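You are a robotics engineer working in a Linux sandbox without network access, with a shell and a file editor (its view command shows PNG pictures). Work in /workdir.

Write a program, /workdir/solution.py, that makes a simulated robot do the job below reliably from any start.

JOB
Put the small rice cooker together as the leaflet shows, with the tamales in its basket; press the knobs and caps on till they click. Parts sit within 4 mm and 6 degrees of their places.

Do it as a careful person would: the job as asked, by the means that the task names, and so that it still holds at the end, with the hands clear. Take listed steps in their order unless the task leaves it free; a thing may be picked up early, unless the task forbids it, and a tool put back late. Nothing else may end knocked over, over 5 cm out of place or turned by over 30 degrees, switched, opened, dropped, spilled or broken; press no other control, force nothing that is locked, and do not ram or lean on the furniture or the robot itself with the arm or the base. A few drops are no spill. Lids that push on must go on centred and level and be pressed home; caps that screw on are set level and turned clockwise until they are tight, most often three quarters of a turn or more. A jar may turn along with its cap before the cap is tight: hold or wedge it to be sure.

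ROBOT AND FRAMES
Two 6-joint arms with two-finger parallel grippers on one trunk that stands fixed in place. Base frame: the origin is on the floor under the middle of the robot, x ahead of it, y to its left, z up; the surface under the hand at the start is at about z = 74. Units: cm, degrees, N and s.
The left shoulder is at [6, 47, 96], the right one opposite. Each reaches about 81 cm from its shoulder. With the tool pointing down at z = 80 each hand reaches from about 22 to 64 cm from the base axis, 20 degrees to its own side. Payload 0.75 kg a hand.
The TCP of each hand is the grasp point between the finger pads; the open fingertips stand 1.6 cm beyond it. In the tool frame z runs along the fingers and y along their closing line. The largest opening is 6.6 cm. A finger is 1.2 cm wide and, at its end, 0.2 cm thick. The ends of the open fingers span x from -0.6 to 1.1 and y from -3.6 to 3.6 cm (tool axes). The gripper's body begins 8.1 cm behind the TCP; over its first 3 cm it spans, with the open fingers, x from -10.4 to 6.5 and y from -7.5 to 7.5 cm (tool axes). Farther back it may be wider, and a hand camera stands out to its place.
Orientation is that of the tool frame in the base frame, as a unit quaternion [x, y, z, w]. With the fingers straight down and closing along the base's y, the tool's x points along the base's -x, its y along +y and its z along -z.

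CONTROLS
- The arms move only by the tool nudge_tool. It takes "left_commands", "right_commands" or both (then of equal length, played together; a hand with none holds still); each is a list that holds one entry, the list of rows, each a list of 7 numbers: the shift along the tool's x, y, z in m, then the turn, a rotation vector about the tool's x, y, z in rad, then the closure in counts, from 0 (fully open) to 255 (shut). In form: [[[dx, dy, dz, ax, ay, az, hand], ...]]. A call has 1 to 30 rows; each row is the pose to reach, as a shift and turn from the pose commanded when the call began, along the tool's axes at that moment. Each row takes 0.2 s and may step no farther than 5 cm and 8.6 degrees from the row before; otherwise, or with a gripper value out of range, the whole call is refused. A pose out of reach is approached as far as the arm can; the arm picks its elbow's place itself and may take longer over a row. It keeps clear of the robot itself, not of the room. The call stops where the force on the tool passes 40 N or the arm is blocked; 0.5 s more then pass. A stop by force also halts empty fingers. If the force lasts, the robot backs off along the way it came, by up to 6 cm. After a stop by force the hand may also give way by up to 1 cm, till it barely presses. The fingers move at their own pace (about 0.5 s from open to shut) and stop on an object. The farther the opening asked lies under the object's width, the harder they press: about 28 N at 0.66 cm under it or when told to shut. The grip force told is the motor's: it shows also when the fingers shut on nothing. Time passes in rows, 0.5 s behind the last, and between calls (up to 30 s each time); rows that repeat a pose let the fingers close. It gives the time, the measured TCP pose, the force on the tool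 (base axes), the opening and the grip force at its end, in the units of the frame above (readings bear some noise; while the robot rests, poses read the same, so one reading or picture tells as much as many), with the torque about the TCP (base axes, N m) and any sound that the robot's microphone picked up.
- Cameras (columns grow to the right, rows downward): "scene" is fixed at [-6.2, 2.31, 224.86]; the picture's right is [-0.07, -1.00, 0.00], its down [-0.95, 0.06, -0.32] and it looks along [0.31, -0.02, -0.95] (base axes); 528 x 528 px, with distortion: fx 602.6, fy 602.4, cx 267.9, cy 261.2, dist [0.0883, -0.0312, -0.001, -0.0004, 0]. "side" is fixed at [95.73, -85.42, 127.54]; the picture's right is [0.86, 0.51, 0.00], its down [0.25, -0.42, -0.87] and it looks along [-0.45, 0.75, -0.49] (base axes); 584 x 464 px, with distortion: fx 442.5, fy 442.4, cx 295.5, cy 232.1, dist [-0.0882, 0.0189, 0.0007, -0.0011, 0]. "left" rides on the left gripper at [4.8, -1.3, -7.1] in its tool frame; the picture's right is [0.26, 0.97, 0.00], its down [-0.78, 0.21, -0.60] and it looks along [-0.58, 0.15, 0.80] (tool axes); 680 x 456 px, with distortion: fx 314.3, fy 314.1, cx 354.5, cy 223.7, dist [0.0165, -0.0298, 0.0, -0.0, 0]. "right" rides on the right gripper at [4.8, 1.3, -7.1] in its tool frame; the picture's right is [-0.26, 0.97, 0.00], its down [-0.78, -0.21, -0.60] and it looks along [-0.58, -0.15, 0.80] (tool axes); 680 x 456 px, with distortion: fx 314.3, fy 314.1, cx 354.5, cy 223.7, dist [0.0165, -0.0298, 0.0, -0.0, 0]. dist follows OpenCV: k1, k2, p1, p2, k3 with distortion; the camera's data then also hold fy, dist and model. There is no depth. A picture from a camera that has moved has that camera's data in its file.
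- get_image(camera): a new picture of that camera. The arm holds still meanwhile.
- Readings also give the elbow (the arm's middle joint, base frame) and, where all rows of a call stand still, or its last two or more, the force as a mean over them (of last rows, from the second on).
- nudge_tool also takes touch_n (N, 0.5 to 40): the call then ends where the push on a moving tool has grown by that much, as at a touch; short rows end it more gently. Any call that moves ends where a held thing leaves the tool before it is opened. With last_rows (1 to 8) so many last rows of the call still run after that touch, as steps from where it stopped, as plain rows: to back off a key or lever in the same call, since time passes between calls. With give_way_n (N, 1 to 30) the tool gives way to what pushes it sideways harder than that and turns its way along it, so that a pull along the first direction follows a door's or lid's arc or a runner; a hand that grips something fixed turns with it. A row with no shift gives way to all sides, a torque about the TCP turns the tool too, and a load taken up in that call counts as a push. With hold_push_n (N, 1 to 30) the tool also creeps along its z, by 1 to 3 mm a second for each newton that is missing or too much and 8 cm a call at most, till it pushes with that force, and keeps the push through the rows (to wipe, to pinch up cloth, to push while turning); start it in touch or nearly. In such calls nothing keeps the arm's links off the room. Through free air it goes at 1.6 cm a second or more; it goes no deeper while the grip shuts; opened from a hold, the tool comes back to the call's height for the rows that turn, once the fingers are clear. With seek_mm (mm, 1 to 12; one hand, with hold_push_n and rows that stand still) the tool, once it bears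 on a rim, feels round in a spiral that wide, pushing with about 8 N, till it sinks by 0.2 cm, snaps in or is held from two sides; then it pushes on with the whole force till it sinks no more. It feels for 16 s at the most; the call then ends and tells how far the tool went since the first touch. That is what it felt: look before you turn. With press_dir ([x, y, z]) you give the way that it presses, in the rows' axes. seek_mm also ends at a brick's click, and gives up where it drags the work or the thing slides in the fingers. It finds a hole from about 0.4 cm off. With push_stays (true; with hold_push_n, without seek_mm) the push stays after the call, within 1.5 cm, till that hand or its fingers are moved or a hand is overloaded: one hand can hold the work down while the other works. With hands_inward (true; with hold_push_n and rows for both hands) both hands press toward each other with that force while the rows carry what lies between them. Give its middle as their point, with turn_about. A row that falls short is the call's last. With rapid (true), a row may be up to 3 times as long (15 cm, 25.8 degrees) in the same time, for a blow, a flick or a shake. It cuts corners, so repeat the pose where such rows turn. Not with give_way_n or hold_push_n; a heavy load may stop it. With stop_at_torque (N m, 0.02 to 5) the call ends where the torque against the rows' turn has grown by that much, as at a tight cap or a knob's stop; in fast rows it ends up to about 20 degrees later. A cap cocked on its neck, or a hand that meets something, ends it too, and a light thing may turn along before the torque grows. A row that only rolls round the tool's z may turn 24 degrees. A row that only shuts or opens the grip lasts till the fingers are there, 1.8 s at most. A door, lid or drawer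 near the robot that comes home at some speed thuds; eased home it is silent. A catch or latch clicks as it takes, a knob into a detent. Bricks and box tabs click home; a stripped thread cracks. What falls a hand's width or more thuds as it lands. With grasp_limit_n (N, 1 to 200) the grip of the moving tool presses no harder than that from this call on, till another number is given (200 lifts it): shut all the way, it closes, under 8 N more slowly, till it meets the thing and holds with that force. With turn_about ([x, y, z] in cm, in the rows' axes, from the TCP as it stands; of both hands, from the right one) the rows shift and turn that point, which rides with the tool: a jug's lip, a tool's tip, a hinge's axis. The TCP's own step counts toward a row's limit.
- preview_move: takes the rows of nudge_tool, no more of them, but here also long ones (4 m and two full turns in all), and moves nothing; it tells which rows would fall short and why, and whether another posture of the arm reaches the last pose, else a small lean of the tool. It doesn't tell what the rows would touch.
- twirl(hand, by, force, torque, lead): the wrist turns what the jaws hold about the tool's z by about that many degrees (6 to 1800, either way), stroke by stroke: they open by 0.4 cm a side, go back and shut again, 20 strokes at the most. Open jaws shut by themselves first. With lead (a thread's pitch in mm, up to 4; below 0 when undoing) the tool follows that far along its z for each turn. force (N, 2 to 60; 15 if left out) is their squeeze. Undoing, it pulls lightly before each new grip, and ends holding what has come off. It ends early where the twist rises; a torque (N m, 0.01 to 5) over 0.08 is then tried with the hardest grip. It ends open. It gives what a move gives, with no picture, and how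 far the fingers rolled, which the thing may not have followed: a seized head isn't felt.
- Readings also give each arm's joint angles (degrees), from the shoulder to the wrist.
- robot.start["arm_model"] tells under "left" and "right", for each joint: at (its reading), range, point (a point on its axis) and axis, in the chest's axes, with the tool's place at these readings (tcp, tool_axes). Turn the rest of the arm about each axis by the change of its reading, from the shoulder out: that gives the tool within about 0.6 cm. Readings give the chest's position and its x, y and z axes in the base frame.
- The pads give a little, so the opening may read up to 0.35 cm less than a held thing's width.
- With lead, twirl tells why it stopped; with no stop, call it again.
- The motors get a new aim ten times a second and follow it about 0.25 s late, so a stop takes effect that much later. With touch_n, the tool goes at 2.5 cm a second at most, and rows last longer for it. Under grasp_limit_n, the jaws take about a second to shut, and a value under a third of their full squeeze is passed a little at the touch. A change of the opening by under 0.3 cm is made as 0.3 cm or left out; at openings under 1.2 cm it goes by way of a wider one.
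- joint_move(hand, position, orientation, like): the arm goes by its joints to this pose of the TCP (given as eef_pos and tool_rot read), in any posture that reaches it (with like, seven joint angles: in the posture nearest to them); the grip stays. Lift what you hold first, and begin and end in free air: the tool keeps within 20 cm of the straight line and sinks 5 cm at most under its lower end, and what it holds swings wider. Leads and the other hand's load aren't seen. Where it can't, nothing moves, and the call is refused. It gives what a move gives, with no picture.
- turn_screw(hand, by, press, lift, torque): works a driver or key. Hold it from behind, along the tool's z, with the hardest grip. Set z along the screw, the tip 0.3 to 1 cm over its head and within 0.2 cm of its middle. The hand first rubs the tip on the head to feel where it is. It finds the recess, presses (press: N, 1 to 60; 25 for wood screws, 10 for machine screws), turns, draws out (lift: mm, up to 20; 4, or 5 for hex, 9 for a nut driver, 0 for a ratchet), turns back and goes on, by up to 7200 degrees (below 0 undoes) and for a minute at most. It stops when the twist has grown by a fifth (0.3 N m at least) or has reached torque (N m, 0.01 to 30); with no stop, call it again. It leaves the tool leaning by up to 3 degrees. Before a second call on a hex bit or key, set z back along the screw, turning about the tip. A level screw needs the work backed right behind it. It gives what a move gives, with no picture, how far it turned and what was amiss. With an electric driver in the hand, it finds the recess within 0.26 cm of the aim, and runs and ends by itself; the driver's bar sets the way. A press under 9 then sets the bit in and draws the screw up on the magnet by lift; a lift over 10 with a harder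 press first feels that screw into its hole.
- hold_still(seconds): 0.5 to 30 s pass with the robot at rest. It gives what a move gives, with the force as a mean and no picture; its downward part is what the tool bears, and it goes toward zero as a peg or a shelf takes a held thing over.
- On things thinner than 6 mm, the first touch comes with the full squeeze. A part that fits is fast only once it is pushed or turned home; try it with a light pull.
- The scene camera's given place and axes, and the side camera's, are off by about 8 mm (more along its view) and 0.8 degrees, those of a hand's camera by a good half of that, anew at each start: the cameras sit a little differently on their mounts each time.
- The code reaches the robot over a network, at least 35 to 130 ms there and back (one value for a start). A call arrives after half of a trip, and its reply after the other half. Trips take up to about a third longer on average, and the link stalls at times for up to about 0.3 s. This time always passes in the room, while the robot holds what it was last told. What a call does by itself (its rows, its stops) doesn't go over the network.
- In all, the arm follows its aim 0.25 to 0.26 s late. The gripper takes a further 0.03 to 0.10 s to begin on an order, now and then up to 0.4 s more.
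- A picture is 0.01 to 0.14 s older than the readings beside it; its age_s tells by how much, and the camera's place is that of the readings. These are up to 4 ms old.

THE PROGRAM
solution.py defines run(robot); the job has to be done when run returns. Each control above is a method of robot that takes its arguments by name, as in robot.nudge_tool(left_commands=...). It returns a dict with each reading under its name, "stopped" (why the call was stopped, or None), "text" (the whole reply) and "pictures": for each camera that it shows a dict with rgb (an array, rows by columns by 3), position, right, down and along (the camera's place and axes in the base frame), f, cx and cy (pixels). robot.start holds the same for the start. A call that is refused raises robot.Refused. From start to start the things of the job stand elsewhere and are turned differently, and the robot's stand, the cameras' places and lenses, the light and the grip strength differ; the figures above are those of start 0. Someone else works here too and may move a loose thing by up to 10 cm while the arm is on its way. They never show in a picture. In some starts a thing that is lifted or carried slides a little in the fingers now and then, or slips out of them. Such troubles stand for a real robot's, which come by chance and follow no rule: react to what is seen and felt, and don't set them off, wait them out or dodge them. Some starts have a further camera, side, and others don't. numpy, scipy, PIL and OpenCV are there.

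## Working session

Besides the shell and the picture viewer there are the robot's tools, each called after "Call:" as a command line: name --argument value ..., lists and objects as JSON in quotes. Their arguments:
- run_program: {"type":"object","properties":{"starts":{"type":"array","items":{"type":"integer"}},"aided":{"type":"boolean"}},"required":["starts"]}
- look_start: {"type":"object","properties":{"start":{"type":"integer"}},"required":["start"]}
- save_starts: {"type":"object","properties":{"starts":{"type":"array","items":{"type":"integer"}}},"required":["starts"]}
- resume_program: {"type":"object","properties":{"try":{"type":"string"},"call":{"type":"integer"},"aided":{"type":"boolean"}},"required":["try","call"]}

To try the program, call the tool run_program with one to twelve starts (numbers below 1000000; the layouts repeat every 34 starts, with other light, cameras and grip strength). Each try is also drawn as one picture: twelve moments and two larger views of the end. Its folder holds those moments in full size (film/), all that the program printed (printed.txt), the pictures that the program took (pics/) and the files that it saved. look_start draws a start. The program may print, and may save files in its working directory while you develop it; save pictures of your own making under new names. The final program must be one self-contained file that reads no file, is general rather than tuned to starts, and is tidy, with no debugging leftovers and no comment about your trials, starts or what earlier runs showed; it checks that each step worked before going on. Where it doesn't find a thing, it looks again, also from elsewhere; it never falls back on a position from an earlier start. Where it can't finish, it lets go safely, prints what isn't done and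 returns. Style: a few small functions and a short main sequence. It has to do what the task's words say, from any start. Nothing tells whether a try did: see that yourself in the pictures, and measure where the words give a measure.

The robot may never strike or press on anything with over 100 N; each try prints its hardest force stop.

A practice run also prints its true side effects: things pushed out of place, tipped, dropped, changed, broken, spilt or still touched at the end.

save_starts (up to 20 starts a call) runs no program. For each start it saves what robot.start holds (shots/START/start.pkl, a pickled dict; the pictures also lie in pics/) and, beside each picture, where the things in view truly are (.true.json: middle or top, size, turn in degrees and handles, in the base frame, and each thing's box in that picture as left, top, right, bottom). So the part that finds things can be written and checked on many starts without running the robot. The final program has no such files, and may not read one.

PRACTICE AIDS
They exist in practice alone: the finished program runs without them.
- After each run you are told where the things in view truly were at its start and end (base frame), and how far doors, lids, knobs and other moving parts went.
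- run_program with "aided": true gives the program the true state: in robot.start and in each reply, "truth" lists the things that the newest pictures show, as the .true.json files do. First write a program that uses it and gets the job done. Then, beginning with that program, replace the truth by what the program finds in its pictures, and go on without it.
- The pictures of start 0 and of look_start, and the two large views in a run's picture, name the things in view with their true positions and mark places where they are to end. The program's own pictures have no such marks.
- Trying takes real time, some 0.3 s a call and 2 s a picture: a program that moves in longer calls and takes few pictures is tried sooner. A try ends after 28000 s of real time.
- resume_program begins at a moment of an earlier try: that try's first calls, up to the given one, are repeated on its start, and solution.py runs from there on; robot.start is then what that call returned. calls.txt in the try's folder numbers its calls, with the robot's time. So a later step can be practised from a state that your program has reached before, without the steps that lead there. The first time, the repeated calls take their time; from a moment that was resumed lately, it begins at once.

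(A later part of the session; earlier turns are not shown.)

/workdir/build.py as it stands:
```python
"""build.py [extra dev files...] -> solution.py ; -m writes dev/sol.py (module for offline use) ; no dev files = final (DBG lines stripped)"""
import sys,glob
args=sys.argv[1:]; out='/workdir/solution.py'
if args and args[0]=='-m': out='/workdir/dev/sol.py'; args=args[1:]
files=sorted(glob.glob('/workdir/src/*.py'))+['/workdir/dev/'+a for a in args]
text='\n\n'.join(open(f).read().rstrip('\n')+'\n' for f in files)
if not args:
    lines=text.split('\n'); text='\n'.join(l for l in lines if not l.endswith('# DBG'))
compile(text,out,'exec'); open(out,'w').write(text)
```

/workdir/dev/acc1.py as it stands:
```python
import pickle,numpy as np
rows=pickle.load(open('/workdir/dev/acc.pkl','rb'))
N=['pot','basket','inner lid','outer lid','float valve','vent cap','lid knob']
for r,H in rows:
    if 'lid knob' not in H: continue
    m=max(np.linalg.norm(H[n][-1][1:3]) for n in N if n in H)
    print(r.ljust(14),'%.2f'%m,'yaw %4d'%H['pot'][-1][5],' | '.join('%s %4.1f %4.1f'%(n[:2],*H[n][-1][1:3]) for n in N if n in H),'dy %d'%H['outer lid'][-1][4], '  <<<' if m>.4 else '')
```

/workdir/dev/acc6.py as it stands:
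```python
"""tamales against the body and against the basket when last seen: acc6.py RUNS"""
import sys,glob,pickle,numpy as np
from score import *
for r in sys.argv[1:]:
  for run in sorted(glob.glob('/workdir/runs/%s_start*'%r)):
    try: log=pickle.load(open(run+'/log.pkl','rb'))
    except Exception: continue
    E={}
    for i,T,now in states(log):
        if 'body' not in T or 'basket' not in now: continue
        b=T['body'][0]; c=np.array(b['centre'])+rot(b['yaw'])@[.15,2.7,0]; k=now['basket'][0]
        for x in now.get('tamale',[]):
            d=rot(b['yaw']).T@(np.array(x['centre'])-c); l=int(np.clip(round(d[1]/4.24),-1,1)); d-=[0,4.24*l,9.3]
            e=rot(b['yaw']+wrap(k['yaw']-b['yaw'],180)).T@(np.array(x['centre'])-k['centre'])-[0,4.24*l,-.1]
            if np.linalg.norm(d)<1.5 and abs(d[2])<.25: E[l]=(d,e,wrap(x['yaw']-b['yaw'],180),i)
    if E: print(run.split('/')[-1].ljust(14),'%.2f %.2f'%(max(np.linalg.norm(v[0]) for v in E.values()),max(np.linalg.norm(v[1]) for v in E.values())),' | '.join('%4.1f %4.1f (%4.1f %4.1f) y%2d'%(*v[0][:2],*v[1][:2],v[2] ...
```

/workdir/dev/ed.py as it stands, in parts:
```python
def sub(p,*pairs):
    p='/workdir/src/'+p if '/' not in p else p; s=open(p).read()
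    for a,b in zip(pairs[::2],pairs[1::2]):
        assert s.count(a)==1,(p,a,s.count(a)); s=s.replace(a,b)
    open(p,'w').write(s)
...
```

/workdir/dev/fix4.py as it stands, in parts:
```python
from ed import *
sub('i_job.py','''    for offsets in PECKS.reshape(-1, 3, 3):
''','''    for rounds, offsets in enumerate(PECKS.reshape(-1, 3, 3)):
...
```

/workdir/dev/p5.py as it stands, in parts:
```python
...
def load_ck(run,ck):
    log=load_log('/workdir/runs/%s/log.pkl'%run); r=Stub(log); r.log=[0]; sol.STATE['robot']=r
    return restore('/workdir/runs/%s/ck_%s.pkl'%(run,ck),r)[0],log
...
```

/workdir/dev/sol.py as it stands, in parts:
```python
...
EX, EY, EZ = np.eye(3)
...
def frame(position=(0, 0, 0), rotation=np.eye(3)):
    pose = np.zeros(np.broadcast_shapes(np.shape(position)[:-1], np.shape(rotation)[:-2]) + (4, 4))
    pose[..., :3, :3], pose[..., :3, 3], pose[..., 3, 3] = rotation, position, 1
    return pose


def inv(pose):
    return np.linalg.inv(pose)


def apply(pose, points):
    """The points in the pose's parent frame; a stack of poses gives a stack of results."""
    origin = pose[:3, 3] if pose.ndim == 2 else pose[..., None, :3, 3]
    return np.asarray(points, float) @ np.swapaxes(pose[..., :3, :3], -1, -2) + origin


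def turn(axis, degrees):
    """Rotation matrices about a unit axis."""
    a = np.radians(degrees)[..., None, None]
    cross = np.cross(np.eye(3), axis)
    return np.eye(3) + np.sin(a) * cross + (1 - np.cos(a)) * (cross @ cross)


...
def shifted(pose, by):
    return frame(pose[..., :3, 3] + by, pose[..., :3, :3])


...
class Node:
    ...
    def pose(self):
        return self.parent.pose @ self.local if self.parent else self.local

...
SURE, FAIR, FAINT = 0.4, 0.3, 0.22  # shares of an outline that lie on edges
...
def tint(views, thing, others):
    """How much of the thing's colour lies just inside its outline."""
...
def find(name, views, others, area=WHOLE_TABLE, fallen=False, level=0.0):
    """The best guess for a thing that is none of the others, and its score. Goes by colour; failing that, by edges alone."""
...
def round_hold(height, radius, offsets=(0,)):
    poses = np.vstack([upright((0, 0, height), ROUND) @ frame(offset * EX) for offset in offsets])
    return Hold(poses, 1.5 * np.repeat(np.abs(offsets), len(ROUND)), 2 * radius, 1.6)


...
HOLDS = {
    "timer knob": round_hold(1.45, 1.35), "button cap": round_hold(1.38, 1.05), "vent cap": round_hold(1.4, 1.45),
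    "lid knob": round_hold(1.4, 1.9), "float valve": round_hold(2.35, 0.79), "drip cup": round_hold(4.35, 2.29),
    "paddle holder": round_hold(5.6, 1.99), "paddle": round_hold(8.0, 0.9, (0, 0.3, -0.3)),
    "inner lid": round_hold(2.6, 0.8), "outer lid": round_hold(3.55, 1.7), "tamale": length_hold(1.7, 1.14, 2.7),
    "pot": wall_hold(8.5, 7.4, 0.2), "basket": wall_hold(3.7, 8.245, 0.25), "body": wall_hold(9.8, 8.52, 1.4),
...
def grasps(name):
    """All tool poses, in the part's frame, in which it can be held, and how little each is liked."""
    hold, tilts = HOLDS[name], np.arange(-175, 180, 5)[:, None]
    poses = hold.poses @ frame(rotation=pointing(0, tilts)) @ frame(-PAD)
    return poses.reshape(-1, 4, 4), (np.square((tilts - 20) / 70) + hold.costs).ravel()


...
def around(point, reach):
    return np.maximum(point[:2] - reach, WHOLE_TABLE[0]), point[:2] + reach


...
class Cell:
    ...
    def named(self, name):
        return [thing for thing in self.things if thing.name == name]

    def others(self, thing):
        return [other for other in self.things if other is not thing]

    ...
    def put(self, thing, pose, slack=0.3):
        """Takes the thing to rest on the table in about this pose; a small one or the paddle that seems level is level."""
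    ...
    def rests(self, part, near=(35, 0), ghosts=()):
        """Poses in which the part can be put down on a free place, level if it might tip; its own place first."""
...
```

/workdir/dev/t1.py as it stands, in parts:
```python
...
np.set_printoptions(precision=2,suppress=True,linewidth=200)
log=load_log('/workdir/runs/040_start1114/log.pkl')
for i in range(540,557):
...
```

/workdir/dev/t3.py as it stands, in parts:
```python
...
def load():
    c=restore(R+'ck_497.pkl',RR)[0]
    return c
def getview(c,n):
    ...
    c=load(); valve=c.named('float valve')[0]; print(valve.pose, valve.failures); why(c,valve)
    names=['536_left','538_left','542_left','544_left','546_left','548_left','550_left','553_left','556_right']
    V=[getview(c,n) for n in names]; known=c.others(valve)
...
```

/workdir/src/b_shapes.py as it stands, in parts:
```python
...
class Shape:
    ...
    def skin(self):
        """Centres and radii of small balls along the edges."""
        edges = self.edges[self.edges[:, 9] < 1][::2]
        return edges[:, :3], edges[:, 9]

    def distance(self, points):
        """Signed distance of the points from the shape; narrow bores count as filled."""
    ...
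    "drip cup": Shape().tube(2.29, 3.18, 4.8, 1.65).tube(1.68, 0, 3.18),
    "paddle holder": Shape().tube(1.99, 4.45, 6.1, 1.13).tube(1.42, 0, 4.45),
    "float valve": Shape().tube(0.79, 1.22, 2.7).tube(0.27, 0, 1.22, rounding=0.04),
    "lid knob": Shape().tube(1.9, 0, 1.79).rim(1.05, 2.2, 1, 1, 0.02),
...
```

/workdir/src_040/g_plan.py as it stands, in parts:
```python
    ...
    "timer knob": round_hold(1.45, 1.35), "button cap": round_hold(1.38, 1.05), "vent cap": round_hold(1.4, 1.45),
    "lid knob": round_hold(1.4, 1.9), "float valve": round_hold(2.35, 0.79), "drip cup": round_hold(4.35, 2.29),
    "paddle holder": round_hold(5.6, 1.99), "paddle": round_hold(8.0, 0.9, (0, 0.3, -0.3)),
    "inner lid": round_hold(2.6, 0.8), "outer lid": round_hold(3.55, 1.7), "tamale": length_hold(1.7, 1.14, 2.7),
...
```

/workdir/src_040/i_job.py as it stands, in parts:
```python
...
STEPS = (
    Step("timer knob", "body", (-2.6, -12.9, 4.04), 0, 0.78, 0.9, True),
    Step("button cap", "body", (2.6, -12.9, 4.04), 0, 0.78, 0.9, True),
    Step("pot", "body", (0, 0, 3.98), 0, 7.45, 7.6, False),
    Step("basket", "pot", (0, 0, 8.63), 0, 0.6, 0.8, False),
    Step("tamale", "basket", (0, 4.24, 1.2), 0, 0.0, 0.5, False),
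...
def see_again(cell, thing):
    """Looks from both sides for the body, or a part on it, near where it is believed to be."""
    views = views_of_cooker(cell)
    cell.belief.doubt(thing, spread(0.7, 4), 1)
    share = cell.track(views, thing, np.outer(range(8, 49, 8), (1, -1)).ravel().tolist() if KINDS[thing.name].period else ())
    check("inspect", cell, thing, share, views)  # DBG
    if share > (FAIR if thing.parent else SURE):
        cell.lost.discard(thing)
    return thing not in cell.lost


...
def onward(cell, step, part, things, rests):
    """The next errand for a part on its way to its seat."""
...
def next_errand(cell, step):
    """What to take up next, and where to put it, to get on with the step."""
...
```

```bash
cd /workdir/dev; python - <<'E'
from ed import *
sub('i_job.py','''    if share > (FAIR if thing.parent else SURE):
        cell.lost.discard(thing)
''','''    told_by_edges = thing.clicked or thing.name in ("body", "tamale", "paddle")
    if share > (FAIR if thing.parent else SURE) and (told_by_edges or tint(views, thing, cell.things) > 0.2):
        cell.lost.discard(thing)
''')
E
cd ..; python build.py -m rec.py dbg.py; cd dev; cat > t7.py <<'E'
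from t3 import *
c=load(); valve=c.named('float valve')[0]
V=[getview(c,n) for n in ['542_left','544_left']]
f,s=find('float valve',V,c.others(valve),around(valve.pose[:3,3],14)); c.put(valve,f.pose); valve.failures=[]
for off in ((0,),(0,.25,-.25)):
  HOLDS['float valve']=round_hold(2.35,.79,off); grasps.cache_clear()
  for cr in (False,True):
    for dy in (0,-1,-2,-4):
        valve.cramped=cr; c.put(valve,shifted(f.pose,dy*EY)); e=onward(c,STEPS[9],valve,c.others(valve),c.rests(valve)); m=e.move
        print(off,cr,dy,round(m.cost,2),m.final, m.arm and (valve.pose@m.grasp)[:3,2])
import p5
c,log=p5.load_ck('040_start1114',556); h=c.named('paddle holder')[0]; b=c.named('body')[0]
p=apply(b.pose,(0,0,0)); tb=np.array([46.8,-3.2,74])+turn(EZ,-88)@[.15,2.7,0]; 
c.put(h,frame(np.array([42.4,-15.3,74.0])-tb+p)); h.failures=[]; print((inv(b.pose)@h.pose)[:3,3])
e=next_errand(c,STEPS[12]); m=e.move; print(e.part.name,m.cost,m.final,m.arm.name,(h.pose@m.grasp)[:3,2])
print(b.shape.distance(apply(inv(b.pose)@shifted(h.pose,2*EZ),h.shape.skin[0])).min())
E
OMP_NUM_THREADS=1 python t7.py; grep -n '"body"' -A12 ../src/b_shapes.py | head -30
```

```text
(0,) False 0 inf True None
(0,) False -1 1.9 True [ 0.7   0.01 -0.72]
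(0,) False -2 1.99 True [ 0.7   0.01 -0.72]
(0,) False -4 2.19 True [ 0.7   0.01 -0.72]
(0,) True 0 inf True None
(0,) True -1 1.89 True [ 0.7   0.01 -0.72]
(0,) True -2 1.99 True [ 0.7   0.01 -0.72]
(0,) True -4 2.19 True [ 0.7   0.01 -0.72]
(0, 0.25, -0.25) False 0 7.22 False [-0.01  0.17 -0.99]
(0, 0.25, -0.25) False -1 1.9 True [ 0.7   0.01 -0.72]
(0, 0.25, -0.25) False -2 1.61 True [ 0.7   0.01 -0.72]
(0, 0.25, -0.25) False -4 1.82 True [ 0.7   0.01 -0.72]
(0, 0.25, -0.25) True 0 6.97 False [ 0.07  0.17 -0.98]
(0, 0.25, -0.25) True -1 1.89 True [ 0.7   0.01 -0.72]
(0, 0.25, -0.25) True -2 1.61 True [ 0.7   0.01 -0.72]
(0, 0.25, -0.25) True -4 1.81 True [ 0.7   0.01 -0.72]
[11.78 -7.53  0.03]
paddle holder 0.02040816326530612 True right [-0.09  0.49 -0.87]
-0.3505238978264824
181:    "body": body_shape(), "pot": pot_shape(), "basket": basket_shape(), "outer lid": outer_lid_shape(),
182-    "inner lid": Shape().tube(8.42, 0.77, 0.98, rounding=0.05).tube(0.8, 1.0, 4.2).tube(0.53, 4.2, 5.2),
183-    "drip cup": Shape().tube(2.29, 3.18, 4.8, 1.65).tube(1.68, 0, 3.18),
184-    "paddle holder": Shape().tube(1.99, 4.45, 6.1, 1.13).tube(1.42, 0, 4.45),
185-    "float valve": Shape().tube(0.79, 1.22, 2.7).tube(0.27, 0, 1.22, rounding=0.04),
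186-    "lid knob": Shape().tube(1.9, 0, 1.79).rim(1.05, 2.2, 1, 1, 0.02),
187-    "vent cap": Shape().tube(1.45, 0, 1.7, rounding=0.12),
188-    "timer knob": Shape().tube(1.35, 0, 1.8, rounding=0.12),
189-    "button cap": Shape().tube(1.05, 0, 1.6, rounding=0.12),
190-    "tamale": tamale_shape(), "paddle": paddle_shape(), "leaflet": leaflet_shape(),
191-    "paddle socket": Shape().tube(1.5, 0, 3.45, 0.92), "valve socket": Shape().tube(1.02, 0, 1.0, 0.45),
192-}
```

```bash
cd /workdir/dev; python - <<'E'
from ed import *
sub('g_plan.py','''"float valve": round_hold(2.35, 0.79), "drip cup": round_hold(4.35, 2.29),
    "paddle holder": round_hold(5.6, 1.99), "paddle": round_hold(8.0, 0.9, (0, 0.3, -0.3)),''','''"drip cup": round_hold(4.35, 2.29), "paddle holder": round_hold(5.6, 1.99),
    "float valve": round_hold(2.35, 0.79, (0, 0.25, -0.25)), "paddle": round_hold(8.0, 0.9, (0, 0.3, -0.3)),''')
E
cd ..; python build.py -m rec.py dbg.py; cd dev; export OMP_NUM_THREADS=1; python score.py 040; python acc.py 040 | tail -15; python acc1.py | tail -30; python acc6.py 040 | tail -15
```

```text
1114 12 
264  15 
286  15 
316  15 
321  15 ta1 2.8
331  15 
332  15 
333  15 
338  15 ta1 2.5
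340  15 pot 2.5 ta1 2.7 ta1 2.8
341  15 
040_start1114  0.20 yaw  -88 po -0.0  0.2 | ba  0.0  0.1 | in  0.1  0.1 | ou  0.0  0.1 | fl  0.1  0.1 | ve  0.1  0.1 | li  0.1  0.1 dy 0 
040_start264   0.14 yaw  -87 po -0.1  0.0 | ba -0.0 -0.0 | in  0.1 -0.1 | ou -0.0 -0.1 | fl -0.0 -0.0 | ve -0.0 -0.1 | li  0.1 -0.1 dy 0 
040_start286   0.25 yaw  -90 po -0.0  0.1 | ba -0.0 -0.1 | in  0.2 -0.2 | ou  0.1 -0.1 | fl  0.2 -0.1 | ve  0.0 -0.2 | li  0.2 -0.2 dy -1 
040_start316   0.17 yaw  -84 po -0.1  0.1 | ba  0.1  0.1 | in  0.1  0.1 | ou  0.0  0.1 | fl  0.1  0.1 | ve  0.1  0.0 | li  0.1  0.1 dy 0 
040_start321   0.30 yaw  -88 po -0.1  0.1 | ba  0.0 -0.0 | in  0.0 -0.1 | ou -0.1 -0.1 | fl  0.0 -0.0 | ve -0.1 -0.3 | li  0.0 -0.1 dy -1 
040_start331   0.32 yaw  -93 po -0.1 -0.1 | ba  0.0 -0.2 | in  0.1 -0.2 | ou  0.1 -0.2 | fl  0.2  0.0 | ve  0.1 -0.3 | li  0.1 -0.2 dy -2 
040_start332   0.14 yaw  -87 po -0.0 -0.1 | ba -0.0 -0.0 | in  0.1 -0.1 | ou -0.0 -0.1 | fl -0.0 -0.0 | ve -0.0 -0.1 | li  0.1 -0.1 dy 0 
040_start333   0.18 yaw  -90 po -0.0  0.0 | ba  0.1 -0.0 | in  0.2 -0.1 | ou  0.2 -0.1 | fl  0.0 -0.1 | ve  0.2 -0.1 | li  0.2 -0.1 dy 0 
040_start338   0.18 yaw  -90 po -0.1  0.0 | ba -0.1  0.0 | in -0.1 -0.1 | ou -0.1  0.0 | fl -0.2 -0.1 | ve -0.2 -0.0 | li -0.1 -0.1 dy 0 
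040_start340   0.25 yaw  -90 po -0.1 -0.2 | ba -0.0 -0.2 | in -0.0 -0.1 | ou -0.0 -0.1 | fl -0.0  0.1 | ve -0.0 -0.2 | li -0.0 -0.1 dy -1 
040_start341   0.21 yaw  -90 po -0.0 -0.2 | ba  0.1 -0.2 | in  0.1 -0.1 | ou  0.1 -0.0 | fl  0.1  0.0 | ve  0.1 -0.0 | li  0.1 -0.1 dy 0 
040_start1114  0.27 0.23  0.1  0.0 (-0.0 -0.1) y 2 | -0.3  0.1 (-0.1 -0.2) y 1 |  0.2  0.2 ( 0.2  0.1) y-1 683 684
040_start264   0.23 0.24 -0.0  0.2 (-0.0  0.2) y 2 | -0.1  0.0 ( 0.2 -0.0) y 0 |  0.2  0.1 ( 0.2  0.1) y-1 542 543
040_start286   0.15 0.22  0.1  0.0 ( 0.1  0.1) y 0 |  0.2 -0.0 ( 0.2  0.1) y-2 |  0.1 -0.1 ( 0.1 -0.0) y-1 603 604
040_start316   0.40 0.19  0.0  0.2 (-0.1  0.1) y-1 |  0.2  0.1 ( 0.1 -0.0) y-1 |  0.3  0.3 ( 0.1  0.2) y-1 625 626
040_start321   0.23 0.28 -0.1  0.0 (-0.1  0.0) y-1 |  0.0 -0.2 (-0.0 -0.2) y-1 | -0.1 -0.1 (-0.2 -0.1) y-1 673 674
040_start331   0.29 0.16 -0.1 -0.1 (-0.1  0.1) y 0 | -0.1 -0.2 (-0.1 -0.0) y-1 | -0.2 -0.1 (-0.1 -0.0) y 0 604 605
040_start332   0.23 0.22 -0.1  0.1 (-0.0  0.1) y-1 | -0.2  0.1 (-0.2  0.1) y 0 |  0.1  0.1 ( 0.1  0.1) y-1 620 621
040_start333   0.17 0.16 -0.1 -0.2 (-0.0 -0.2) y 0 |  0.2 -0.0 ( 0.1  0.0) y 0 |  0.1 -0.1 (-0.1 -0.1) y 0 571 572
040_start338   0.28 0.25 -0.2 -0.1 (-0.1 -0.1) y 1 | -0.1  0.0 ( 0.0  0.0) y 1 | -0.1 -0.2 ( 0.1 -0.2) y 1 569 570
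040_start340   0.18 0.28  0.0  0.0 ( 0.1  0.2) y 0 |  0.1 -0.1 ( 0.1  0.1) y 0 |  0.2 -0.0 ( 0.2  0.2) y 0 658 659
040_start341   0.18 0.24  0.1  0.0 (-0.0  0.2) y 0 | -0.1 -0.1 (-0.2  0.1) y-1 | -0.0 -0.0 (-0.1  0.2) y 2 557 558
```

```bash
cd /workdir; python build.py; cp solution.py solution_041.py; wc solution.py; grep -n "DBG\|note(\|check(\|checkpoint\|pickle\|open(\|truth\|traceback\|start [0-9]\|run 0" solution.py; python -m pyflakes solution.py 2>&1 | head; awk 'length>135' solution.py | wc -l; sed -n 1,40p solution.py; python -c "import solution"
```

```text
  2158  13731 110129 solution.py
python3.13: No module named pyflakes
0
"""Assembles the small rice cooker. Units are cm, degrees and N; poses are 4 x 4 matrices."""
import contextlib
import functools
import itertools
from collections import Counter, namedtuple

import cv2
import numpy as np
from scipy.sparse.csgraph import dijkstra
from scipy.spatial.transform import Rotation

# ---------------------------------------------------------------- geometry

EX, EY, EZ = np.eye(3)
TABLE = 74.0


class Trouble(Exception):
    """A step did not work out."""


def unit(v):
    return v / np.maximum(np.linalg.norm(v, axis=-1, keepdims=True), 1e-9)


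def frame(position=(0, 0, 0), rotation=np.eye(3)):
    pose = np.zeros(np.broadcast_shapes(np.shape(position)[:-1], np.shape(rotation)[:-2]) + (4, 4))
    pose[..., :3, :3], pose[..., :3, 3], pose[..., 3, 3] = rotation, position, 1
    return pose


def inv(pose):
    return np.linalg.inv(pose)


def apply(pose, points):
    """The points in the pose's parent frame; a stack of poses gives a stack of results."""
    origin = pose[:3, 3] if pose.ndim == 2 else pose[..., None, :3, 3]
    return np.asarray(points, float) @ np.swapaxes(pose[..., :3, :3], -1, -2) + origin
```

Call:
run_program --starts '[1126,1127,1128,1129,1130,1131,1132,1133,1134,1135,1136,1137]' --aided false

```text
start 1126: the program ran to its end; ended at 969 s after 638 calls; force stops 0; side effects: none; picture: runs/041_start1126/film.png
truly, at the start (base frame, cm): small cooker body middle [57.4, 4.3, 79.7], turned -91.0 degrees; small inner pot middle [65.4, 27.0, 79.1], turned -90.0 degrees; steamer basket middle [67.9, -25.4, 76.9], turned -93.0 degrees; tamale middle [43.1, 23.5, 75.5], turned -90.0 degrees; tamale middle [48.2, 23.5, 75.5], turned -90.0 degrees; tamale middle [53.3, 23.5, 75.5], turned -90.0 degrees; inner lid middle [46.8, -41.2, 77.0], turned 172.0 degrees; outer lid middle [50.0, 40.4, 76.4], turned -90.0 degrees; float valve middle [59.1, 56.5, 75.3], turned 179.0 degrees; drip cup middle [38.8, -21.6, 76.4], turned -138.0 degrees; paddle holder middle [40.8, 0.0, 77.0], turned -166.0 degrees; rice paddle middle [67.6, -46.9, 82.9], turned 54.0 degrees; lid knob middle [68.9, 54.4, 75.1], turned 43.0 degrees; vent cap middle [74.7, -39.6, 75.2], turned 137.0 degrees; timer knob middle [40.1, -6.3, 74.9], turned 74.0 degrees; button cap middle [39.5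, 15.5, 74.8], turned 12.0 degrees
truly, at the end (base frame, cm): small cooker body middle [54.3, 8.5, 79.7], turned -94.0 degrees; small inner pot middle [56.8, 8.2, 82.7], turned -154.0 degrees; steamer basket middle [56.8, 8.1, 89.1], turned -94.0 degrees; tamale middle [61.1, 7.8, 89.0], turned -92.0 degrees; tamale middle [52.7, 8.6, 89.0], turned -94.0 degrees; tamale middle [56.9, 8.2, 89.0], turned -93.0 degrees; inner lid middle [56.9, 8.1, 93.5], turned -63.0 degrees; outer lid middle [57.0, 8.2, 93.1], turned -94.0 degrees; float valve middle [57.3, 13.7, 93.6], turned 85.0 degrees; drip cup middle [49.1, 17.9, 81.6], turned 129.0 degrees; paddle holder middle [47.9, -0.5, 80.9], turned 140.0 degrees; rice paddle middle [47.9, -0.4, 86.9], turned 132.0 degrees; lid knob middle [56.9, 8.1, 96.2], turned -52.0 degrees; vent cap middle [56.6, 2.7, 94.4], turned -137.0 degrees; timer knob middle [44.3, 11.6, 78.9], turned -20.0 degrees; button cap middle [44.0, 6.4, 78.8], turned -42.0 degrees
The rice cooker is put together.

start 1127: the program ran to its end; ended at 864 s after 575 calls; force stops 0; side effects: none; picture: runs/041_start1127/film.png
truly, at the start (base frame, cm): small cooker body middle [46.8, -1.7, 79.7], turned -92.0 degrees; small inner pot middle [56.6, 20.9, 79.1], turned -92.0 degrees; steamer basket middle [56.6, -26.4, 76.9], turned -84.0 degrees; tamale middle [29.5, 18.1, 75.1], turned -90.0 degrees; tamale middle [38.3, 28.1, 75.5], turned 126.0 degrees; tamale middle [44.4, 17.9, 75.5], turned -92.0 degrees; inner lid middle [39.9, -48.0, 77.0], turned -163.0 degrees; outer lid middle [41.9, 42.8, 76.4], turned -95.0 degrees; float valve middle [55.6, 49.3, 75.3], turned -33.0 degrees; drip cup middle [29.0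, -31.6, 76.4], turned 38.0 degrees; paddle holder middle [66.3, -12.2, 77.0], turned 171.0 degrees; rice paddle middle [39.8, -29.9, 82.9], turned 126.0 degrees; lid knob middle [63.6, 32.2, 75.5], turned -158.0 degrees; vent cap middle [71.5, -40.0, 74.8], turned -16.0 degrees; timer knob middle [31.0, 1.1, 74.9], turned -84.0 degrees; button cap middle [60.2, 54.2, 74.8], turned -151.0 degrees
truly, at the end (base frame, cm): small cooker body middle [46.6, -1.6, 79.7], turned -92.0 degrees; small inner pot middle [49.3, -1.9, 82.7], turned 176.0 degrees; steamer basket middle [49.3, -1.9, 89.1], turned -92.0 degrees; tamale middle [53.4, -2.0, 89.0], turned -92.0 degrees; tamale middle [49.3, -1.9, 89.0], turned 88.0 degrees; tamale middle [45.2, -1.8, 89.0], turned -92.0 degrees; inner lid middle [49.4, -2.0, 93.5], turned 167.0 degrees; outer lid middle [49.4, -2.0, 93.1], turned -93.0 degrees; float valve middle [49.7, 3.6, 93.6], turned -125.0 degrees; drip cup middle [41.2, 7.8, 81.6], turned -93.0 degrees; paddle holder middle [40.5, -10.8, 80.9], turned 130.0 degrees; rice paddle middle [40.5, -10.8, 86.9], turned 136.0 degrees; lid knob middle [49.4, -2.0, 96.2], turned 112.0 degrees; vent cap middle [49.0, -7.5, 94.4], turned -27.0 degrees; timer knob middle [36.5, 1.2, 78.9], turned -175.0 degrees; button cap middle [36.3, -4.0, 78.8], turned 118.0 degrees
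The rice cooker is put together.

start 1128: the program ran to its end; ended at 795 s after 511 calls; force stops 0; side effects: none; picture: runs/041_start1128/film.png
truly, at the start (base frame, cm): small cooker body middle [51.2, 4.1, 79.7], turned 93.0 degrees; small inner pot middle [55.4, 27.0, 79.1], turned -90.0 degrees; steamer basket middle [62.2, -21.3, 76.9], turned -96.0 degrees; tamale middle [33.1, 23.5, 75.5], turned -90.0 degrees; tamale middle [32.6, 12.5, 75.1], turned 72.0 degrees; tamale middle [43.3, 23.5, 75.5], turned -90.0 degrees; inner lid middle [36.3, -35.8, 77.0], turned 57.0 degrees; outer lid middle [40.0, 40.4, 76.4], turned -90.0 degrees; float valve middle [62.3, 55.4, 75.3], turned 113.0 degrees; drip cup middle [29.3, -13.7, 76.6], turned -71.0 degrees; paddle holder middle [42.7, -18.9, 77.4], turned 158.0 degrees; rice paddle middle [69.8, -48.4, 82.5], turned -120.0 degrees; lid knob middle [63.7, 40.7, 75.5], turned 162.0 degrees; vent cap middle [56.0, -46.1, 74.8], turned 64.0 degrees; timer knob middle [48.6, -16.1, 75.3], turned 3.0 degrees; button cap middle [43.2, 53.1, 74.8], turned -35.0 degrees
truly, at the end (base frame, cm): small cooker body middle [45.2, 1.9, 79.7], turned -49.0 degrees; small inner pot middle [47.3, 3.7, 82.7], turned -138.0 degrees; steamer basket middle [47.3, 3.6, 89.1], turned -50.0 degrees; tamale middle [47.3, 3.6, 89.0], turned -49.0 degrees; tamale middle [44.1, 0.8, 89.0], turned 131.0 degrees; tamale middle [50.4, 6.1, 89.0], turned -50.0 degrees; inner lid middle [47.4, 3.5, 93.5], turned 7.0 degrees; outer lid middle [47.4, 3.6, 93.1], turned -50.0 degrees; float valve middle [43.8, 7.8, 93.6], turned -33.0 degrees; drip cup middle [34.9, 5.2, 81.6], turned -52.0 degrees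; paddle holder middle [47.0, -9.1, 80.9], turned 108.0 degrees; rice paddle middle [47.0, -9.2, 86.9], turned -4.0 degrees; lid knob middle [47.4, 3.5, 96.2], turned 114.0 degrees; vent cap middle [50.9, -0.6, 94.4], turned 15.0 degrees; timer knob middle [35.8, -2.9, 78.9], turned -146.0 degrees; button cap middle [39.2, -6.8, 78.8], turned -124.0 degrees
The rice cooker is put together.

start 1129: the program ran to its end; ended at 986 s after 604 calls; force stops 0; side effects: none; picture: runs/041_start1129/film.png
truly, at the start (base frame, cm): small cooker body middle [45.3, -3.4, 79.7], turned 1.0 degrees; small inner pot middle [55.4, 22.0, 79.1], turned -90.0 degrees; steamer basket middle [55.2, -26.2, 76.9], turned -90.0 degrees; tamale middle [30.7, 17.5, 75.5], turned 20.0 degrees; tamale middle [38.2, 18.5, 75.5], turned -90.0 degrees; tamale middle [43.3, 18.5, 75.5], turned -90.0 degrees; inner lid middle [38.5, -48.3, 77.0], turned -103.0 degrees; outer lid middle [40.0, 35.4, 76.4], turned -90.0 degrees; float valve middle [62.6, 0.9, 75.3], turned 132.0 degrees; drip cup middle [29.1, -28.1, 76.4], turned -150.0 degrees; paddle holder middle [29.6, 4.8, 77.0], turned -108.0 degrees; rice paddle middle [69.3, -22.9, 82.5], turned -163.0 degrees; lid knob middle [59.4, 51.3, 75.1], turned -21.0 degrees; vent cap middle [60.3, -6.1, 74.8], turned 105.0 degrees; timer knob middle [38.2, -30.0, 75.3], turned 74.0 degrees; button cap middle [39.2, 52.7, 74.8], turned -110.0 degrees
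truly, at the end (base frame, cm): small cooker body middle [41.4, -2.8, 79.7], turned -90.0 degrees; small inner pot middle [44.2, -3.1, 82.7], turned -179.0 degrees; steamer basket middle [44.0, -3.0, 89.1], turned -91.0 degrees; tamale middle [44.0, -3.2, 89.0], turned 89.0 degrees; tamale middle [39.8, -2.8, 89.0], turned -90.0 degrees; tamale middle [48.4, -3.1, 89.0], turned -90.0 degrees; inner lid middle [44.1, -3.1, 93.5], turned -171.0 degrees; outer lid middle [44.1, -3.1, 93.1], turned -91.0 degrees; float valve middle [44.2, 2.4, 93.6], turned -169.0 degrees; drip cup middle [35.7, 6.4, 81.6], turned 106.0 degrees; paddle holder middle [35.7, -12.2, 80.9], turned -139.0 degrees; rice paddle middle [35.7, -12.1, 86.9], turned 138.0 degrees; lid knob middle [44.1, -3.1, 96.2], turned -114.0 degrees; vent cap middle [44.0, -8.6, 94.4], turned 24.0 degrees; timer knob middle [31.2, -0.3, 78.9], turned -17.0 degrees; button cap middle [31.2, -5.5, 78.8], turned 160.0 degrees
The rice cooker is put together.

start 1130: the program ran to its end; ended at 723 s after 476 calls; force stops 0; side effects: none; picture: runs/041_start1130/film.png
truly, at the start (base frame, cm): small cooker body middle [48.0, -1.3, 79.7], turned -92.0 degrees; small inner pot middle [56.7, 27.0, 79.1], turned -85.0 degrees; steamer basket middle [54.9, -25.3, 76.9], turned -88.0 degrees; tamale middle [34.3, 29.3, 75.5], turned -75.0 degrees; tamale middle [39.9, 21.9, 75.5], turned -85.0 degrees; tamale middle [44.9, 22.4, 75.5], turned -85.0 degrees; inner lid middle [39.7, -39.3, 77.0], turned -88.0 degrees; outer lid middle [41.2, 45.9, 76.4], turned 94.0 degrees; float valve middle [40.9, 31.7, 75.7], turned -33.0 degrees; drip cup middle [54.0, -39.2, 76.8], turned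 14.0 degrees; paddle holder middle [30.7, 4.8, 77.0], turned 178.0 degrees; rice paddle middle [63.2, -42.8, 82.9], turned 85.0 degrees; lid knob middle [63.0, 44.9, 75.5], turned -133.0 degrees; vent cap middle [55.3, -55.6, 74.8], turned 178.0 degrees; timer knob middle [32.0, -11.0, 74.9], turned 170.0 degrees; button cap middle [34.2, 19.7, 75.2], turned 49.0 degrees
truly, at the end (base frame, cm): small cooker body middle [48.0, -1.3, 79.7], turned -92.0 degrees; small inner pot middle [50.6, -1.6, 82.7], turned -178.0 degrees; steamer basket middle [50.6, -1.6, 89.1], turned -91.0 degrees; tamale middle [54.9, -1.7, 89.0], turned 88.0 degrees; tamale middle [46.5, -1.4, 89.0], turned -93.0 degrees; tamale middle [50.7, -1.6, 89.0], turned -92.0 degrees; inner lid middle [50.6, -1.7, 93.5], turned -109.0 degrees; outer lid middle [50.7, -1.6, 93.1], turned -92.0 degrees; float valve middle [50.9, 3.9, 93.6], turned -116.0 degrees; drip cup middle [42.6, 8.0, 81.6], turned 73.0 degrees; paddle holder middle [42.0, -10.5, 80.9], turned 86.0 degrees; rice paddle middle [42.1, -10.5, 86.9], turned 135.0 degrees; lid knob middle [50.6, -1.7, 96.2], turned 134.0 degrees; vent cap middle [50.4, -7.1, 94.4], turned 96.0 degrees; timer knob middle [37.9, 1.5, 78.9], turned 78.0 degrees; button cap middle [37.7, -3.7, 78.8], turned -43.0 degrees
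The rice cooker is put together.

start 1131: the program ran to its end; ended at 1011 s after 680 calls; force stops 0; side effects: none; picture: runs/041_start1131/film.png
truly, at the start (base frame, cm): small cooker body middle [48.7, -0.4, 79.7], turned -88.0 degrees; small inner pot middle [54.4, 23.7, 79.1], turned -87.0 degrees; steamer basket middle [56.4, -25.1, 76.9], turned -88.0 degrees; tamale middle [31.2, 0.1, 75.1], turned -59.0 degrees; tamale middle [37.4, 19.4, 75.5], turned -87.0 degrees; tamale middle [42.5, 19.6, 75.5], turned -87.0 degrees; inner lid middle [46.3, -47.8, 77.0], turned -136.0 degrees; outer lid middle [38.4, 36.4, 76.4], turned -87.0 degrees; float valve middle [54.5, 45.1, 75.7], turned -26.0 degrees; drip cup middle [31.8, -9.1, 76.4], turned -85.0 degrees; paddle holder middle [42.2, -17.3, 77.4], turned -94.0 degrees; rice paddle middle [68.2, -54.7, 82.5], turned -58.0 degrees; lid knob middle [60.7, 43.4, 75.5], turned 27.0 degrees; vent cap middle [28.8, -32.9, 74.8], turned -153.0 degrees; timer knob middle [34.2, -25.6, 75.3], turned -100.0 degrees; button cap middle [56.1, 35.7, 75.2], turned -85.0 degrees
truly, at the end (base frame, cm): small cooker body middle [48.6, -0.4, 79.7], turned -88.0 degrees; small inner pot middle [51.3, -0.3, 82.7], turned -173.0 degrees; steamer basket middle [51.3, -0.4, 89.1], turned -87.0 degrees; tamale middle [47.0, -0.5, 89.0], turned -88.0 degrees; tamale middle [51.2, -0.4, 89.0], turned -87.0 degrees; inner lid middle [51.4, -0.5, 93.5], turned -174.0 degrees; outer lid middle [51.4, -0.4, 93.1], turned -88.0 degrees; float valve middle [51.2, 5.0, 93.6], turned -114.0 degrees; drip cup middle [42.7, 8.5, 81.6], turned -132.0 degrees; paddle holder middle [43.2, -9.9,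 80.9], turned 180.0 degrees; rice paddle middle [43.1, -9.9, 86.9], turned -40.0 degrees; lid knob middle [51.4, -0.5, 96.2], turned -62.0 degrees; vent cap middle [51.5, -5.9, 94.4], turned -69.0 degrees; timer knob middle [38.4, 1.7, 78.9], turned 173.0 degrees; button cap middle [38.5, -3.5, 78.8], turned -73.0 degrees; pot mat middle [46.1, 30.3, 74.7], turned -87.0 degrees
The rice cooker is put together.

start 1132: the program ran to its end; ended at 819 s after 539 calls; force stops 0; side effects: none; picture: runs/041_start1132/film.png
truly, at the start (base frame, cm): small cooker body middle [49.6, 3.2, 79.7], turned -172.0 degrees; small inner pot middle [55.4, 27.0, 79.1], turned -90.0 degrees; steamer basket middle [55.2, -21.2, 76.9], turned -90.0 degrees; tamale middle [33.1, 23.5, 75.5], turned -90.0 degrees; tamale middle [38.2, 23.5, 75.5], turned -90.0 degrees; tamale middle [43.3, 23.5, 75.5], turned -90.0 degrees; inner lid middle [35.5, -35.7, 77.0], turned 95.0 degrees; outer lid middle [40.0, 40.4, 76.4], turned -90.0 degrees; float valve middle [58.7, 56.9, 75.3], turned 135.0 degrees; drip cup middle [37.4, -14.9, 76.8], turned -14.0 degrees; paddle holder middle [30.9, -4.9, 77.0], turned -156.0 degrees; rice paddle middle [69.9, -19.0, 82.5], turned -154.0 degrees; lid knob middle [52.0, 54.7, 75.1], turned 46.0 degrees; vent cap middle [53.8, -46.1, 74.8], turned -141.0 degrees; timer knob middle [31.3, -14.2, 75.3], turned 56.0 degrees; button cap middle [61.4, 40.4, 75.2], turned 177.0 degrees
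truly, at the end (base frame, cm): small cooker body middle [45.9, 4.7, 79.7], turned -84.0 degrees; small inner pot middle [48.7, 4.9, 82.7], turned -177.0 degrees; steamer basket middle [48.6, 4.9, 89.1], turned -84.0 degrees; tamale middle [44.3, 4.5, 89.0], turned -84.0 degrees; tamale middle [52.8, 5.2, 89.0], turned -84.0 degrees; tamale middle [48.5, 4.9, 89.0], turned -84.0 degrees; inner lid middle [48.5, 4.8, 93.5], turned 39.0 degrees; outer lid middle [48.5, 4.8, 93.1], turned -85.0 degrees; float valve middle [48.0, 10.2, 93.6], turned 50.0 degrees; drip cup middle [39.2, 13.3, 81.6], turned -49.0 degrees; paddle holder middle [41.1, -5.4, 80.9], turned 122.0 degrees; rice paddle middle [41.0, -5.4, 86.9], turned -36.0 degrees; lid knob middle [48.5, 4.8, 96.2], turned -39.0 degrees; vent cap middle [49.1, -0.7, 94.4], turned 145.0 degrees; timer knob middle [35.5, 6.2, 78.9], turned 71.0 degrees; button cap middle [36.0, 1.0, 78.8], turned -166.0 degrees
The rice cooker is put together.

start 1133: the program ran to its end; ended at 950 s after 636 calls; force stops 0; side effects: none; picture: runs/041_start1133/film.png
truly, at the start (base frame, cm): small cooker body middle [48.5, -0.1, 79.7], turned -88.0 degrees; small inner pot middle [55.4, 22.0, 79.1], turned -90.0 degrees; steamer basket middle [55.6, -30.0, 76.9], turned -89.0 degrees; tamale middle [30.3, -2.6, 75.1], turned -128.0 degrees; tamale middle [38.2, 18.5, 75.5], turned -90.0 degrees; tamale middle [43.3, 18.5, 75.5], turned -90.0 degrees; inner lid middle [40.6, -53.2, 77.0], turned -104.0 degrees; outer lid middle [40.0, 35.4, 76.4], turned -90.0 degrees; float valve middle [67.7, 41.9, 75.3], turned -36.0 degrees; drip cup middle [29.6, -33.5, 76.4], turned -145.0 degrees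; paddle holder middle [41.1, -36.6, 77.4], turned -40.0 degrees; rice paddle middle [62.0, -51.1, 82.9], turned -5.0 degrees; lid knob middle [56.0, 39.3, 75.5], turned 25.0 degrees; vent cap middle [65.6, -45.1, 75.1], turned -167.0 degrees; timer knob middle [40.6, -26.0, 75.3], turned 110.0 degrees; button cap middle [52.1, 48.4, 74.8], turned 16.0 degrees
truly, at the end (base frame, cm): small cooker body middle [48.5, -0.1, 79.7], turned -88.0 degrees; small inner pot middle [51.1, 0.0, 82.7], turned -175.0 degrees; steamer basket middle [51.2, 0.0, 89.1], turned -88.0 degrees; tamale middle [55.4, 0.1, 89.0], turned -87.0 degrees; tamale middle [51.1, -0.2, 89.0], turned -88.0 degrees; tamale middle [47.1, -0.2, 89.0], turned -87.0 degrees; inner lid middle [51.2, -0.2, 93.5], turned -108.0 degrees; outer lid middle [51.2, -0.1, 93.1], turned -89.0 degrees; float valve middle [51.0, 5.3, 93.6], turned -114.0 degrees; drip cup middle [42.5, 9.0, 81.6], turned 88.0 degrees; paddle holder middle [43.1, -9.8, 80.9], turned -122.0 degrees; rice paddle middle [43.2, -9.9, 86.9], turned 140.0 degrees; lid knob middle [51.2, -0.2, 96.2], turned 27.0 degrees; vent cap middle [51.3, -5.6, 94.4], turned -106.0 degrees; timer knob middle [38.2, 2.0, 78.9], turned 137.0 degrees; button cap middle [38.4, -3.2, 78.8], turned -72.0 degrees
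The rice cooker is put together.

start 1134: the program ran to its end; ended at 1001 s after 672 calls; force stops 0; side effects: none; picture: runs/041_start1134/film.png
truly, at the start (base frame, cm): small cooker body middle [53.7, 2.5, 79.7], turned -89.0 degrees; small inner pot middle [60.4, 27.0, 79.1], turned -90.0 degrees; steamer basket middle [72.1, -22.0, 76.8], turned 178.0 degrees; tamale middle [33.8, 25.6, 75.1], turned 101.0 degrees; tamale middle [45.9, 32.3, 75.5], turned 18.0 degrees; tamale middle [48.3, 23.5, 75.5], turned -90.0 degrees; inner lid middle [40.3, -40.4, 77.0], turned -81.0 degrees; outer lid middle [45.3, 50.0, 76.4], turned 169.0 degrees; drip cup middle [39.2, -21.8, 76.8], turned -90.0 degrees; paddle holder middle [59.4, -19.5, 77.4], turned 157.0 degrees; rice paddle middle [70.4, -47.9, 82.5], turned -155.0 degrees; lid knob middle [67.9, 55.9, 75.1], turned 142.0 degrees; vent cap middle [60.1, -47.5, 74.8], turned -98.0 degrees; timer knob middle [37.3, -1.4, 74.9], turned -33.0 degrees; button cap middle [60.5, 42.9, 75.2], turned -4.0 degrees; pot mat middle [52.4, 34.0, 74.7], turned -90.0 degrees
truly, at the end (base frame, cm): small cooker body middle [49.4, 6.2, 79.7], turned -103.0 degrees; small inner pot middle [51.8, 5.6, 82.7], turned 167.0 degrees; steamer basket middle [51.8, 5.5, 89.1], turned -101.0 degrees; tamale middle [52.0, 5.5, 89.0], turned 78.0 degrees; tamale middle [56.1, 4.6, 89.0], turned 79.0 degrees; tamale middle [47.8, 6.3, 89.0], turned -101.0 degrees; inner lid middle [51.9, 5.4, 93.5], turned 36.0 degrees; outer lid middle [51.9, 5.4, 93.1], turned -103.0 degrees; float valve middle [53.2, 10.7, 93.6], turned 121.0 degrees; drip cup middle [45.7, 16.4, 81.6], turned 167.0 degrees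; paddle holder middle [41.8, -1.7, 80.9], turned 78.0 degrees; rice paddle middle [41.8, -1.6, 86.9], turned 127.0 degrees; lid knob middle [51.9, 5.4, 96.2], turned 40.0 degrees; vent cap middle [50.7, 0.1, 94.4], turned -141.0 degrees; timer knob middle [40.0, 10.8, 78.9], turned -97.0 degrees; button cap middle [38.9, 5.7, 78.8], turned -35.0 degrees
The rice cooker is put together.

start 1135: the program ran to its end; ended at 903 s after 599 calls; force stops 0; side effects: none; picture: runs/041_start1135/film.png
truly, at the start (base frame, cm): small cooker body middle [53.5, 1.5, 79.7], turned -90.0 degrees; small inner pot middle [60.4, 27.0, 79.1], turned -90.0 degrees; steamer basket middle [60.2, -21.2, 76.9], turned -90.0 degrees; tamale middle [33.3, 26.3, 75.1], turned 92.0 degrees; tamale middle [35.7, 16.5, 75.4], turned 68.0 degrees; tamale middle [48.3, 23.5, 75.5], turned -90.0 degrees; inner lid middle [40.0, -40.1, 77.0], turned 1.0 degrees; outer lid middle [45.0, 40.4, 76.4], turned -90.0 degrees; float valve middle [65.5, 44.0, 75.7], turned -77.0 degrees; drip cup middle [34.3, -28.1, 76.6], turned -88.0 degrees; paddle holder middle [37.1, -15.5, 77.4], turned 11.0 degrees; rice paddle middle [44.0, -24.1, 82.9], turned 173.0 degrees; lid knob middle [67.4, 54.9, 75.1], turned -38.0 degrees; vent cap middle [72.5, -50.0, 74.8], turned 180.0 degrees; timer knob middle [36.9, -4.6, 74.9], turned -33.0 degrees; button cap middle [70.0, 40.7, 74.8], turned 53.0 degrees
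truly, at the end (base frame, cm): small cooker body middle [50.8, 6.5, 79.7], turned -74.0 degrees; small inner pot middle [53.3, 7.3, 82.7], turned -166.0 degrees; steamer basket middle [53.3, 7.2, 89.1], turned -74.0 degrees; tamale middle [53.2, 7.3, 89.0], turned 107.0 degrees; tamale middle [49.3, 6.1, 89.0], turned 107.0 degrees; inner lid middle [53.4, 7.0, 93.5], turned -53.0 degrees; outer lid middle [53.3, 7.1, 93.1], turned -74.0 degrees; float valve middle [51.7, 12.3, 93.6], turned -82.0 degrees; drip cup middle [42.7, 13.7, 81.6], turned 158.0 degrees; paddle holder middle [48.0, -4.2, 80.9], turned -62.0 degrees; rice paddle middle [48.1, -4.2, 86.9], turned 155.0 degrees; lid knob middle [53.4, 7.0, 96.2], turned -115.0 degrees; vent cap middle [54.9, 1.8, 94.4], turned -163.0 degrees; timer knob middle [40.3, 6.0, 78.9], turned -56.0 degrees; button cap middle [41.7, 1.0, 78.8], turned 56.0 degrees; lid mat middle [52.4, -28.0, 75.9], turned -90.0 degrees
The rice cooker is put together.

start 1136: the program ran to its end; ended at 897 s after 548 calls; force stops 0; side effects: none; picture: runs/041_start1136/film.png
truly, at the start (base frame, cm): small cooker body middle [47.4, -1.9, 79.7], turned -90.0 degrees; small inner pot middle [56.2, 26.9, 79.1], turned -173.0 degrees; steamer basket middle [62.3, -25.7, 76.9], turned -85.0 degrees; tamale middle [31.4, 14.6, 75.5], turned -42.0 degrees; tamale middle [38.2, 18.5, 75.5], turned -90.0 degrees; tamale middle [43.3, 18.5, 75.5], turned -90.0 degrees; inner lid middle [38.3, -44.1, 77.0], turned 101.0 degrees; outer lid middle [36.8, 41.5, 76.3], turned 93.0 degrees; float valve middle [67.2, 37.2, 75.3], turned -96.0 degrees; drip cup middle [39.3, -25.0, 76.8], turned -85.0 degrees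; paddle holder middle [52.8, -41.3, 77.4], turned -166.0 degrees; rice paddle middle [49.2, -57.0, 74.9], turned -15.0 degrees; lid knob middle [59.8, 53.1, 75.1], turned -143.0 degrees; vent cap middle [67.8, -43.8, 74.8], turned 50.0 degrees; timer knob middle [31.0, -1.7, 74.9], turned 128.0 degrees; button cap middle [54.9, 44.1, 75.2], turned -165.0 degrees
truly, at the end (base frame, cm): small cooker body middle [48.2, -2.0, 79.7], turned -92.0 degrees; small inner pot middle [50.9, -2.3, 82.7], turned 96.0 degrees; steamer basket middle [50.8, -2.2, 89.1], turned -90.0 degrees; tamale middle [50.8, -2.2, 89.0], turned -90.0 degrees; tamale middle [46.6, -2.2, 89.0], turned -89.0 degrees; tamale middle [55.0, -2.2, 89.0], turned -89.0 degrees; inner lid middle [50.7, -2.3, 93.5], turned 82.0 degrees; outer lid middle [50.7, -2.3, 93.1], turned -93.0 degrees; float valve middle [50.9, 3.2, 93.6], turned -98.0 degrees; drip cup middle [42.9, 7.4, 81.6], turned 152.0 degrees; paddle holder middle [42.1, -11.3, 80.9], turned 102.0 degrees; rice paddle middle [42.1, -11.4, 86.9], turned 137.0 degrees; lid knob middle [50.7, -2.3, 96.2], turned 77.0 degrees; vent cap middle [50.5, -7.8, 94.4], turned 30.0 degrees; timer knob middle [38.1, 0.8, 78.9], turned 115.0 degrees; button cap middle [37.9, -4.4, 78.8], turned 104.0 degrees
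The rice cooker is put together.

start 1137: the program ran to its end; ended at 812 s after 541 calls; force stops 0; side effects: none; picture: runs/041_start1137/film.png
truly, at the start (base frame, cm): small cooker body middle [44.9, -4.2, 79.7], turned -89.0 degrees; small inner pot middle [54.1, 19.5, 79.1], turned -91.0 degrees; steamer basket middle [53.2, -28.7, 76.9], turned -87.0 degrees; tamale middle [31.8, 16.3, 75.5], turned -91.0 degrees; tamale middle [28.5, -2.2, 75.1], turned -98.0 degrees; tamale middle [38.3, 14.7, 75.5], turned 109.0 degrees; inner lid middle [38.3, -43.1, 77.0], turned -87.0 degrees; outer lid middle [38.9, 33.1, 76.4], turned -91.0 degrees; float valve middle [62.4, 53.8, 75.3], turned 71.0 degrees; drip cup middle [32.2, -30.4, 76.8], turned -87.0 degrees; paddle holder middle [38.6, -25.7, 77.4], turned -87.0 degrees; rice paddle middle [66.6, -58.1, 74.9], turned 38.0 degrees; lid knob middle [52.2, 42.8, 75.4], turned 56.0 degrees; vent cap middle [54.3, -40.4, 75.2], turned -50.0 degrees; timer knob middle [29.0, -10.8, 74.9], turned -15.0 degrees; button cap middle [57.6, 32.7, 75.2], turned -93.0 degrees
truly, at the end (base frame, cm): small cooker body middle [44.9, -4.2, 79.7], turned -88.0 degrees; small inner pot middle [47.6, -4.3, 82.7], turned -177.0 degrees; steamer basket middle [47.5, -4.2, 89.1], turned 91.0 degrees; tamale middle [43.4, -4.1, 89.0], turned -88.0 degrees; tamale middle [51.7, -3.9, 89.0], turned -89.0 degrees; tamale middle [47.6, -4.1, 89.0], turned 92.0 degrees; inner lid middle [47.5, -4.2, 93.5], turned 38.0 degrees; outer lid middle [47.5, -4.1, 93.1], turned -89.0 degrees; float valve middle [47.3, 1.4, 93.6], turned -46.0 degrees; drip cup middle [38.9, 4.9, 81.6], turned -55.0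 degrees; paddle holder middle [39.3, -13.9, 80.9], turned -178.0 degrees; rice paddle middle [39.3, -13.8, 86.9], turned 143.0 degrees; lid knob middle [47.5, -4.2, 96.2], turned 38.0 degrees; vent cap middle [47.6, -9.6, 94.4], turned -136.0 degrees; timer knob middle [34.6, -2.0, 78.9], turned -104.0 degrees; button cap middle [34.8, -7.2, 78.8], turned -80.0 degrees
The rice cooker is put together.
```

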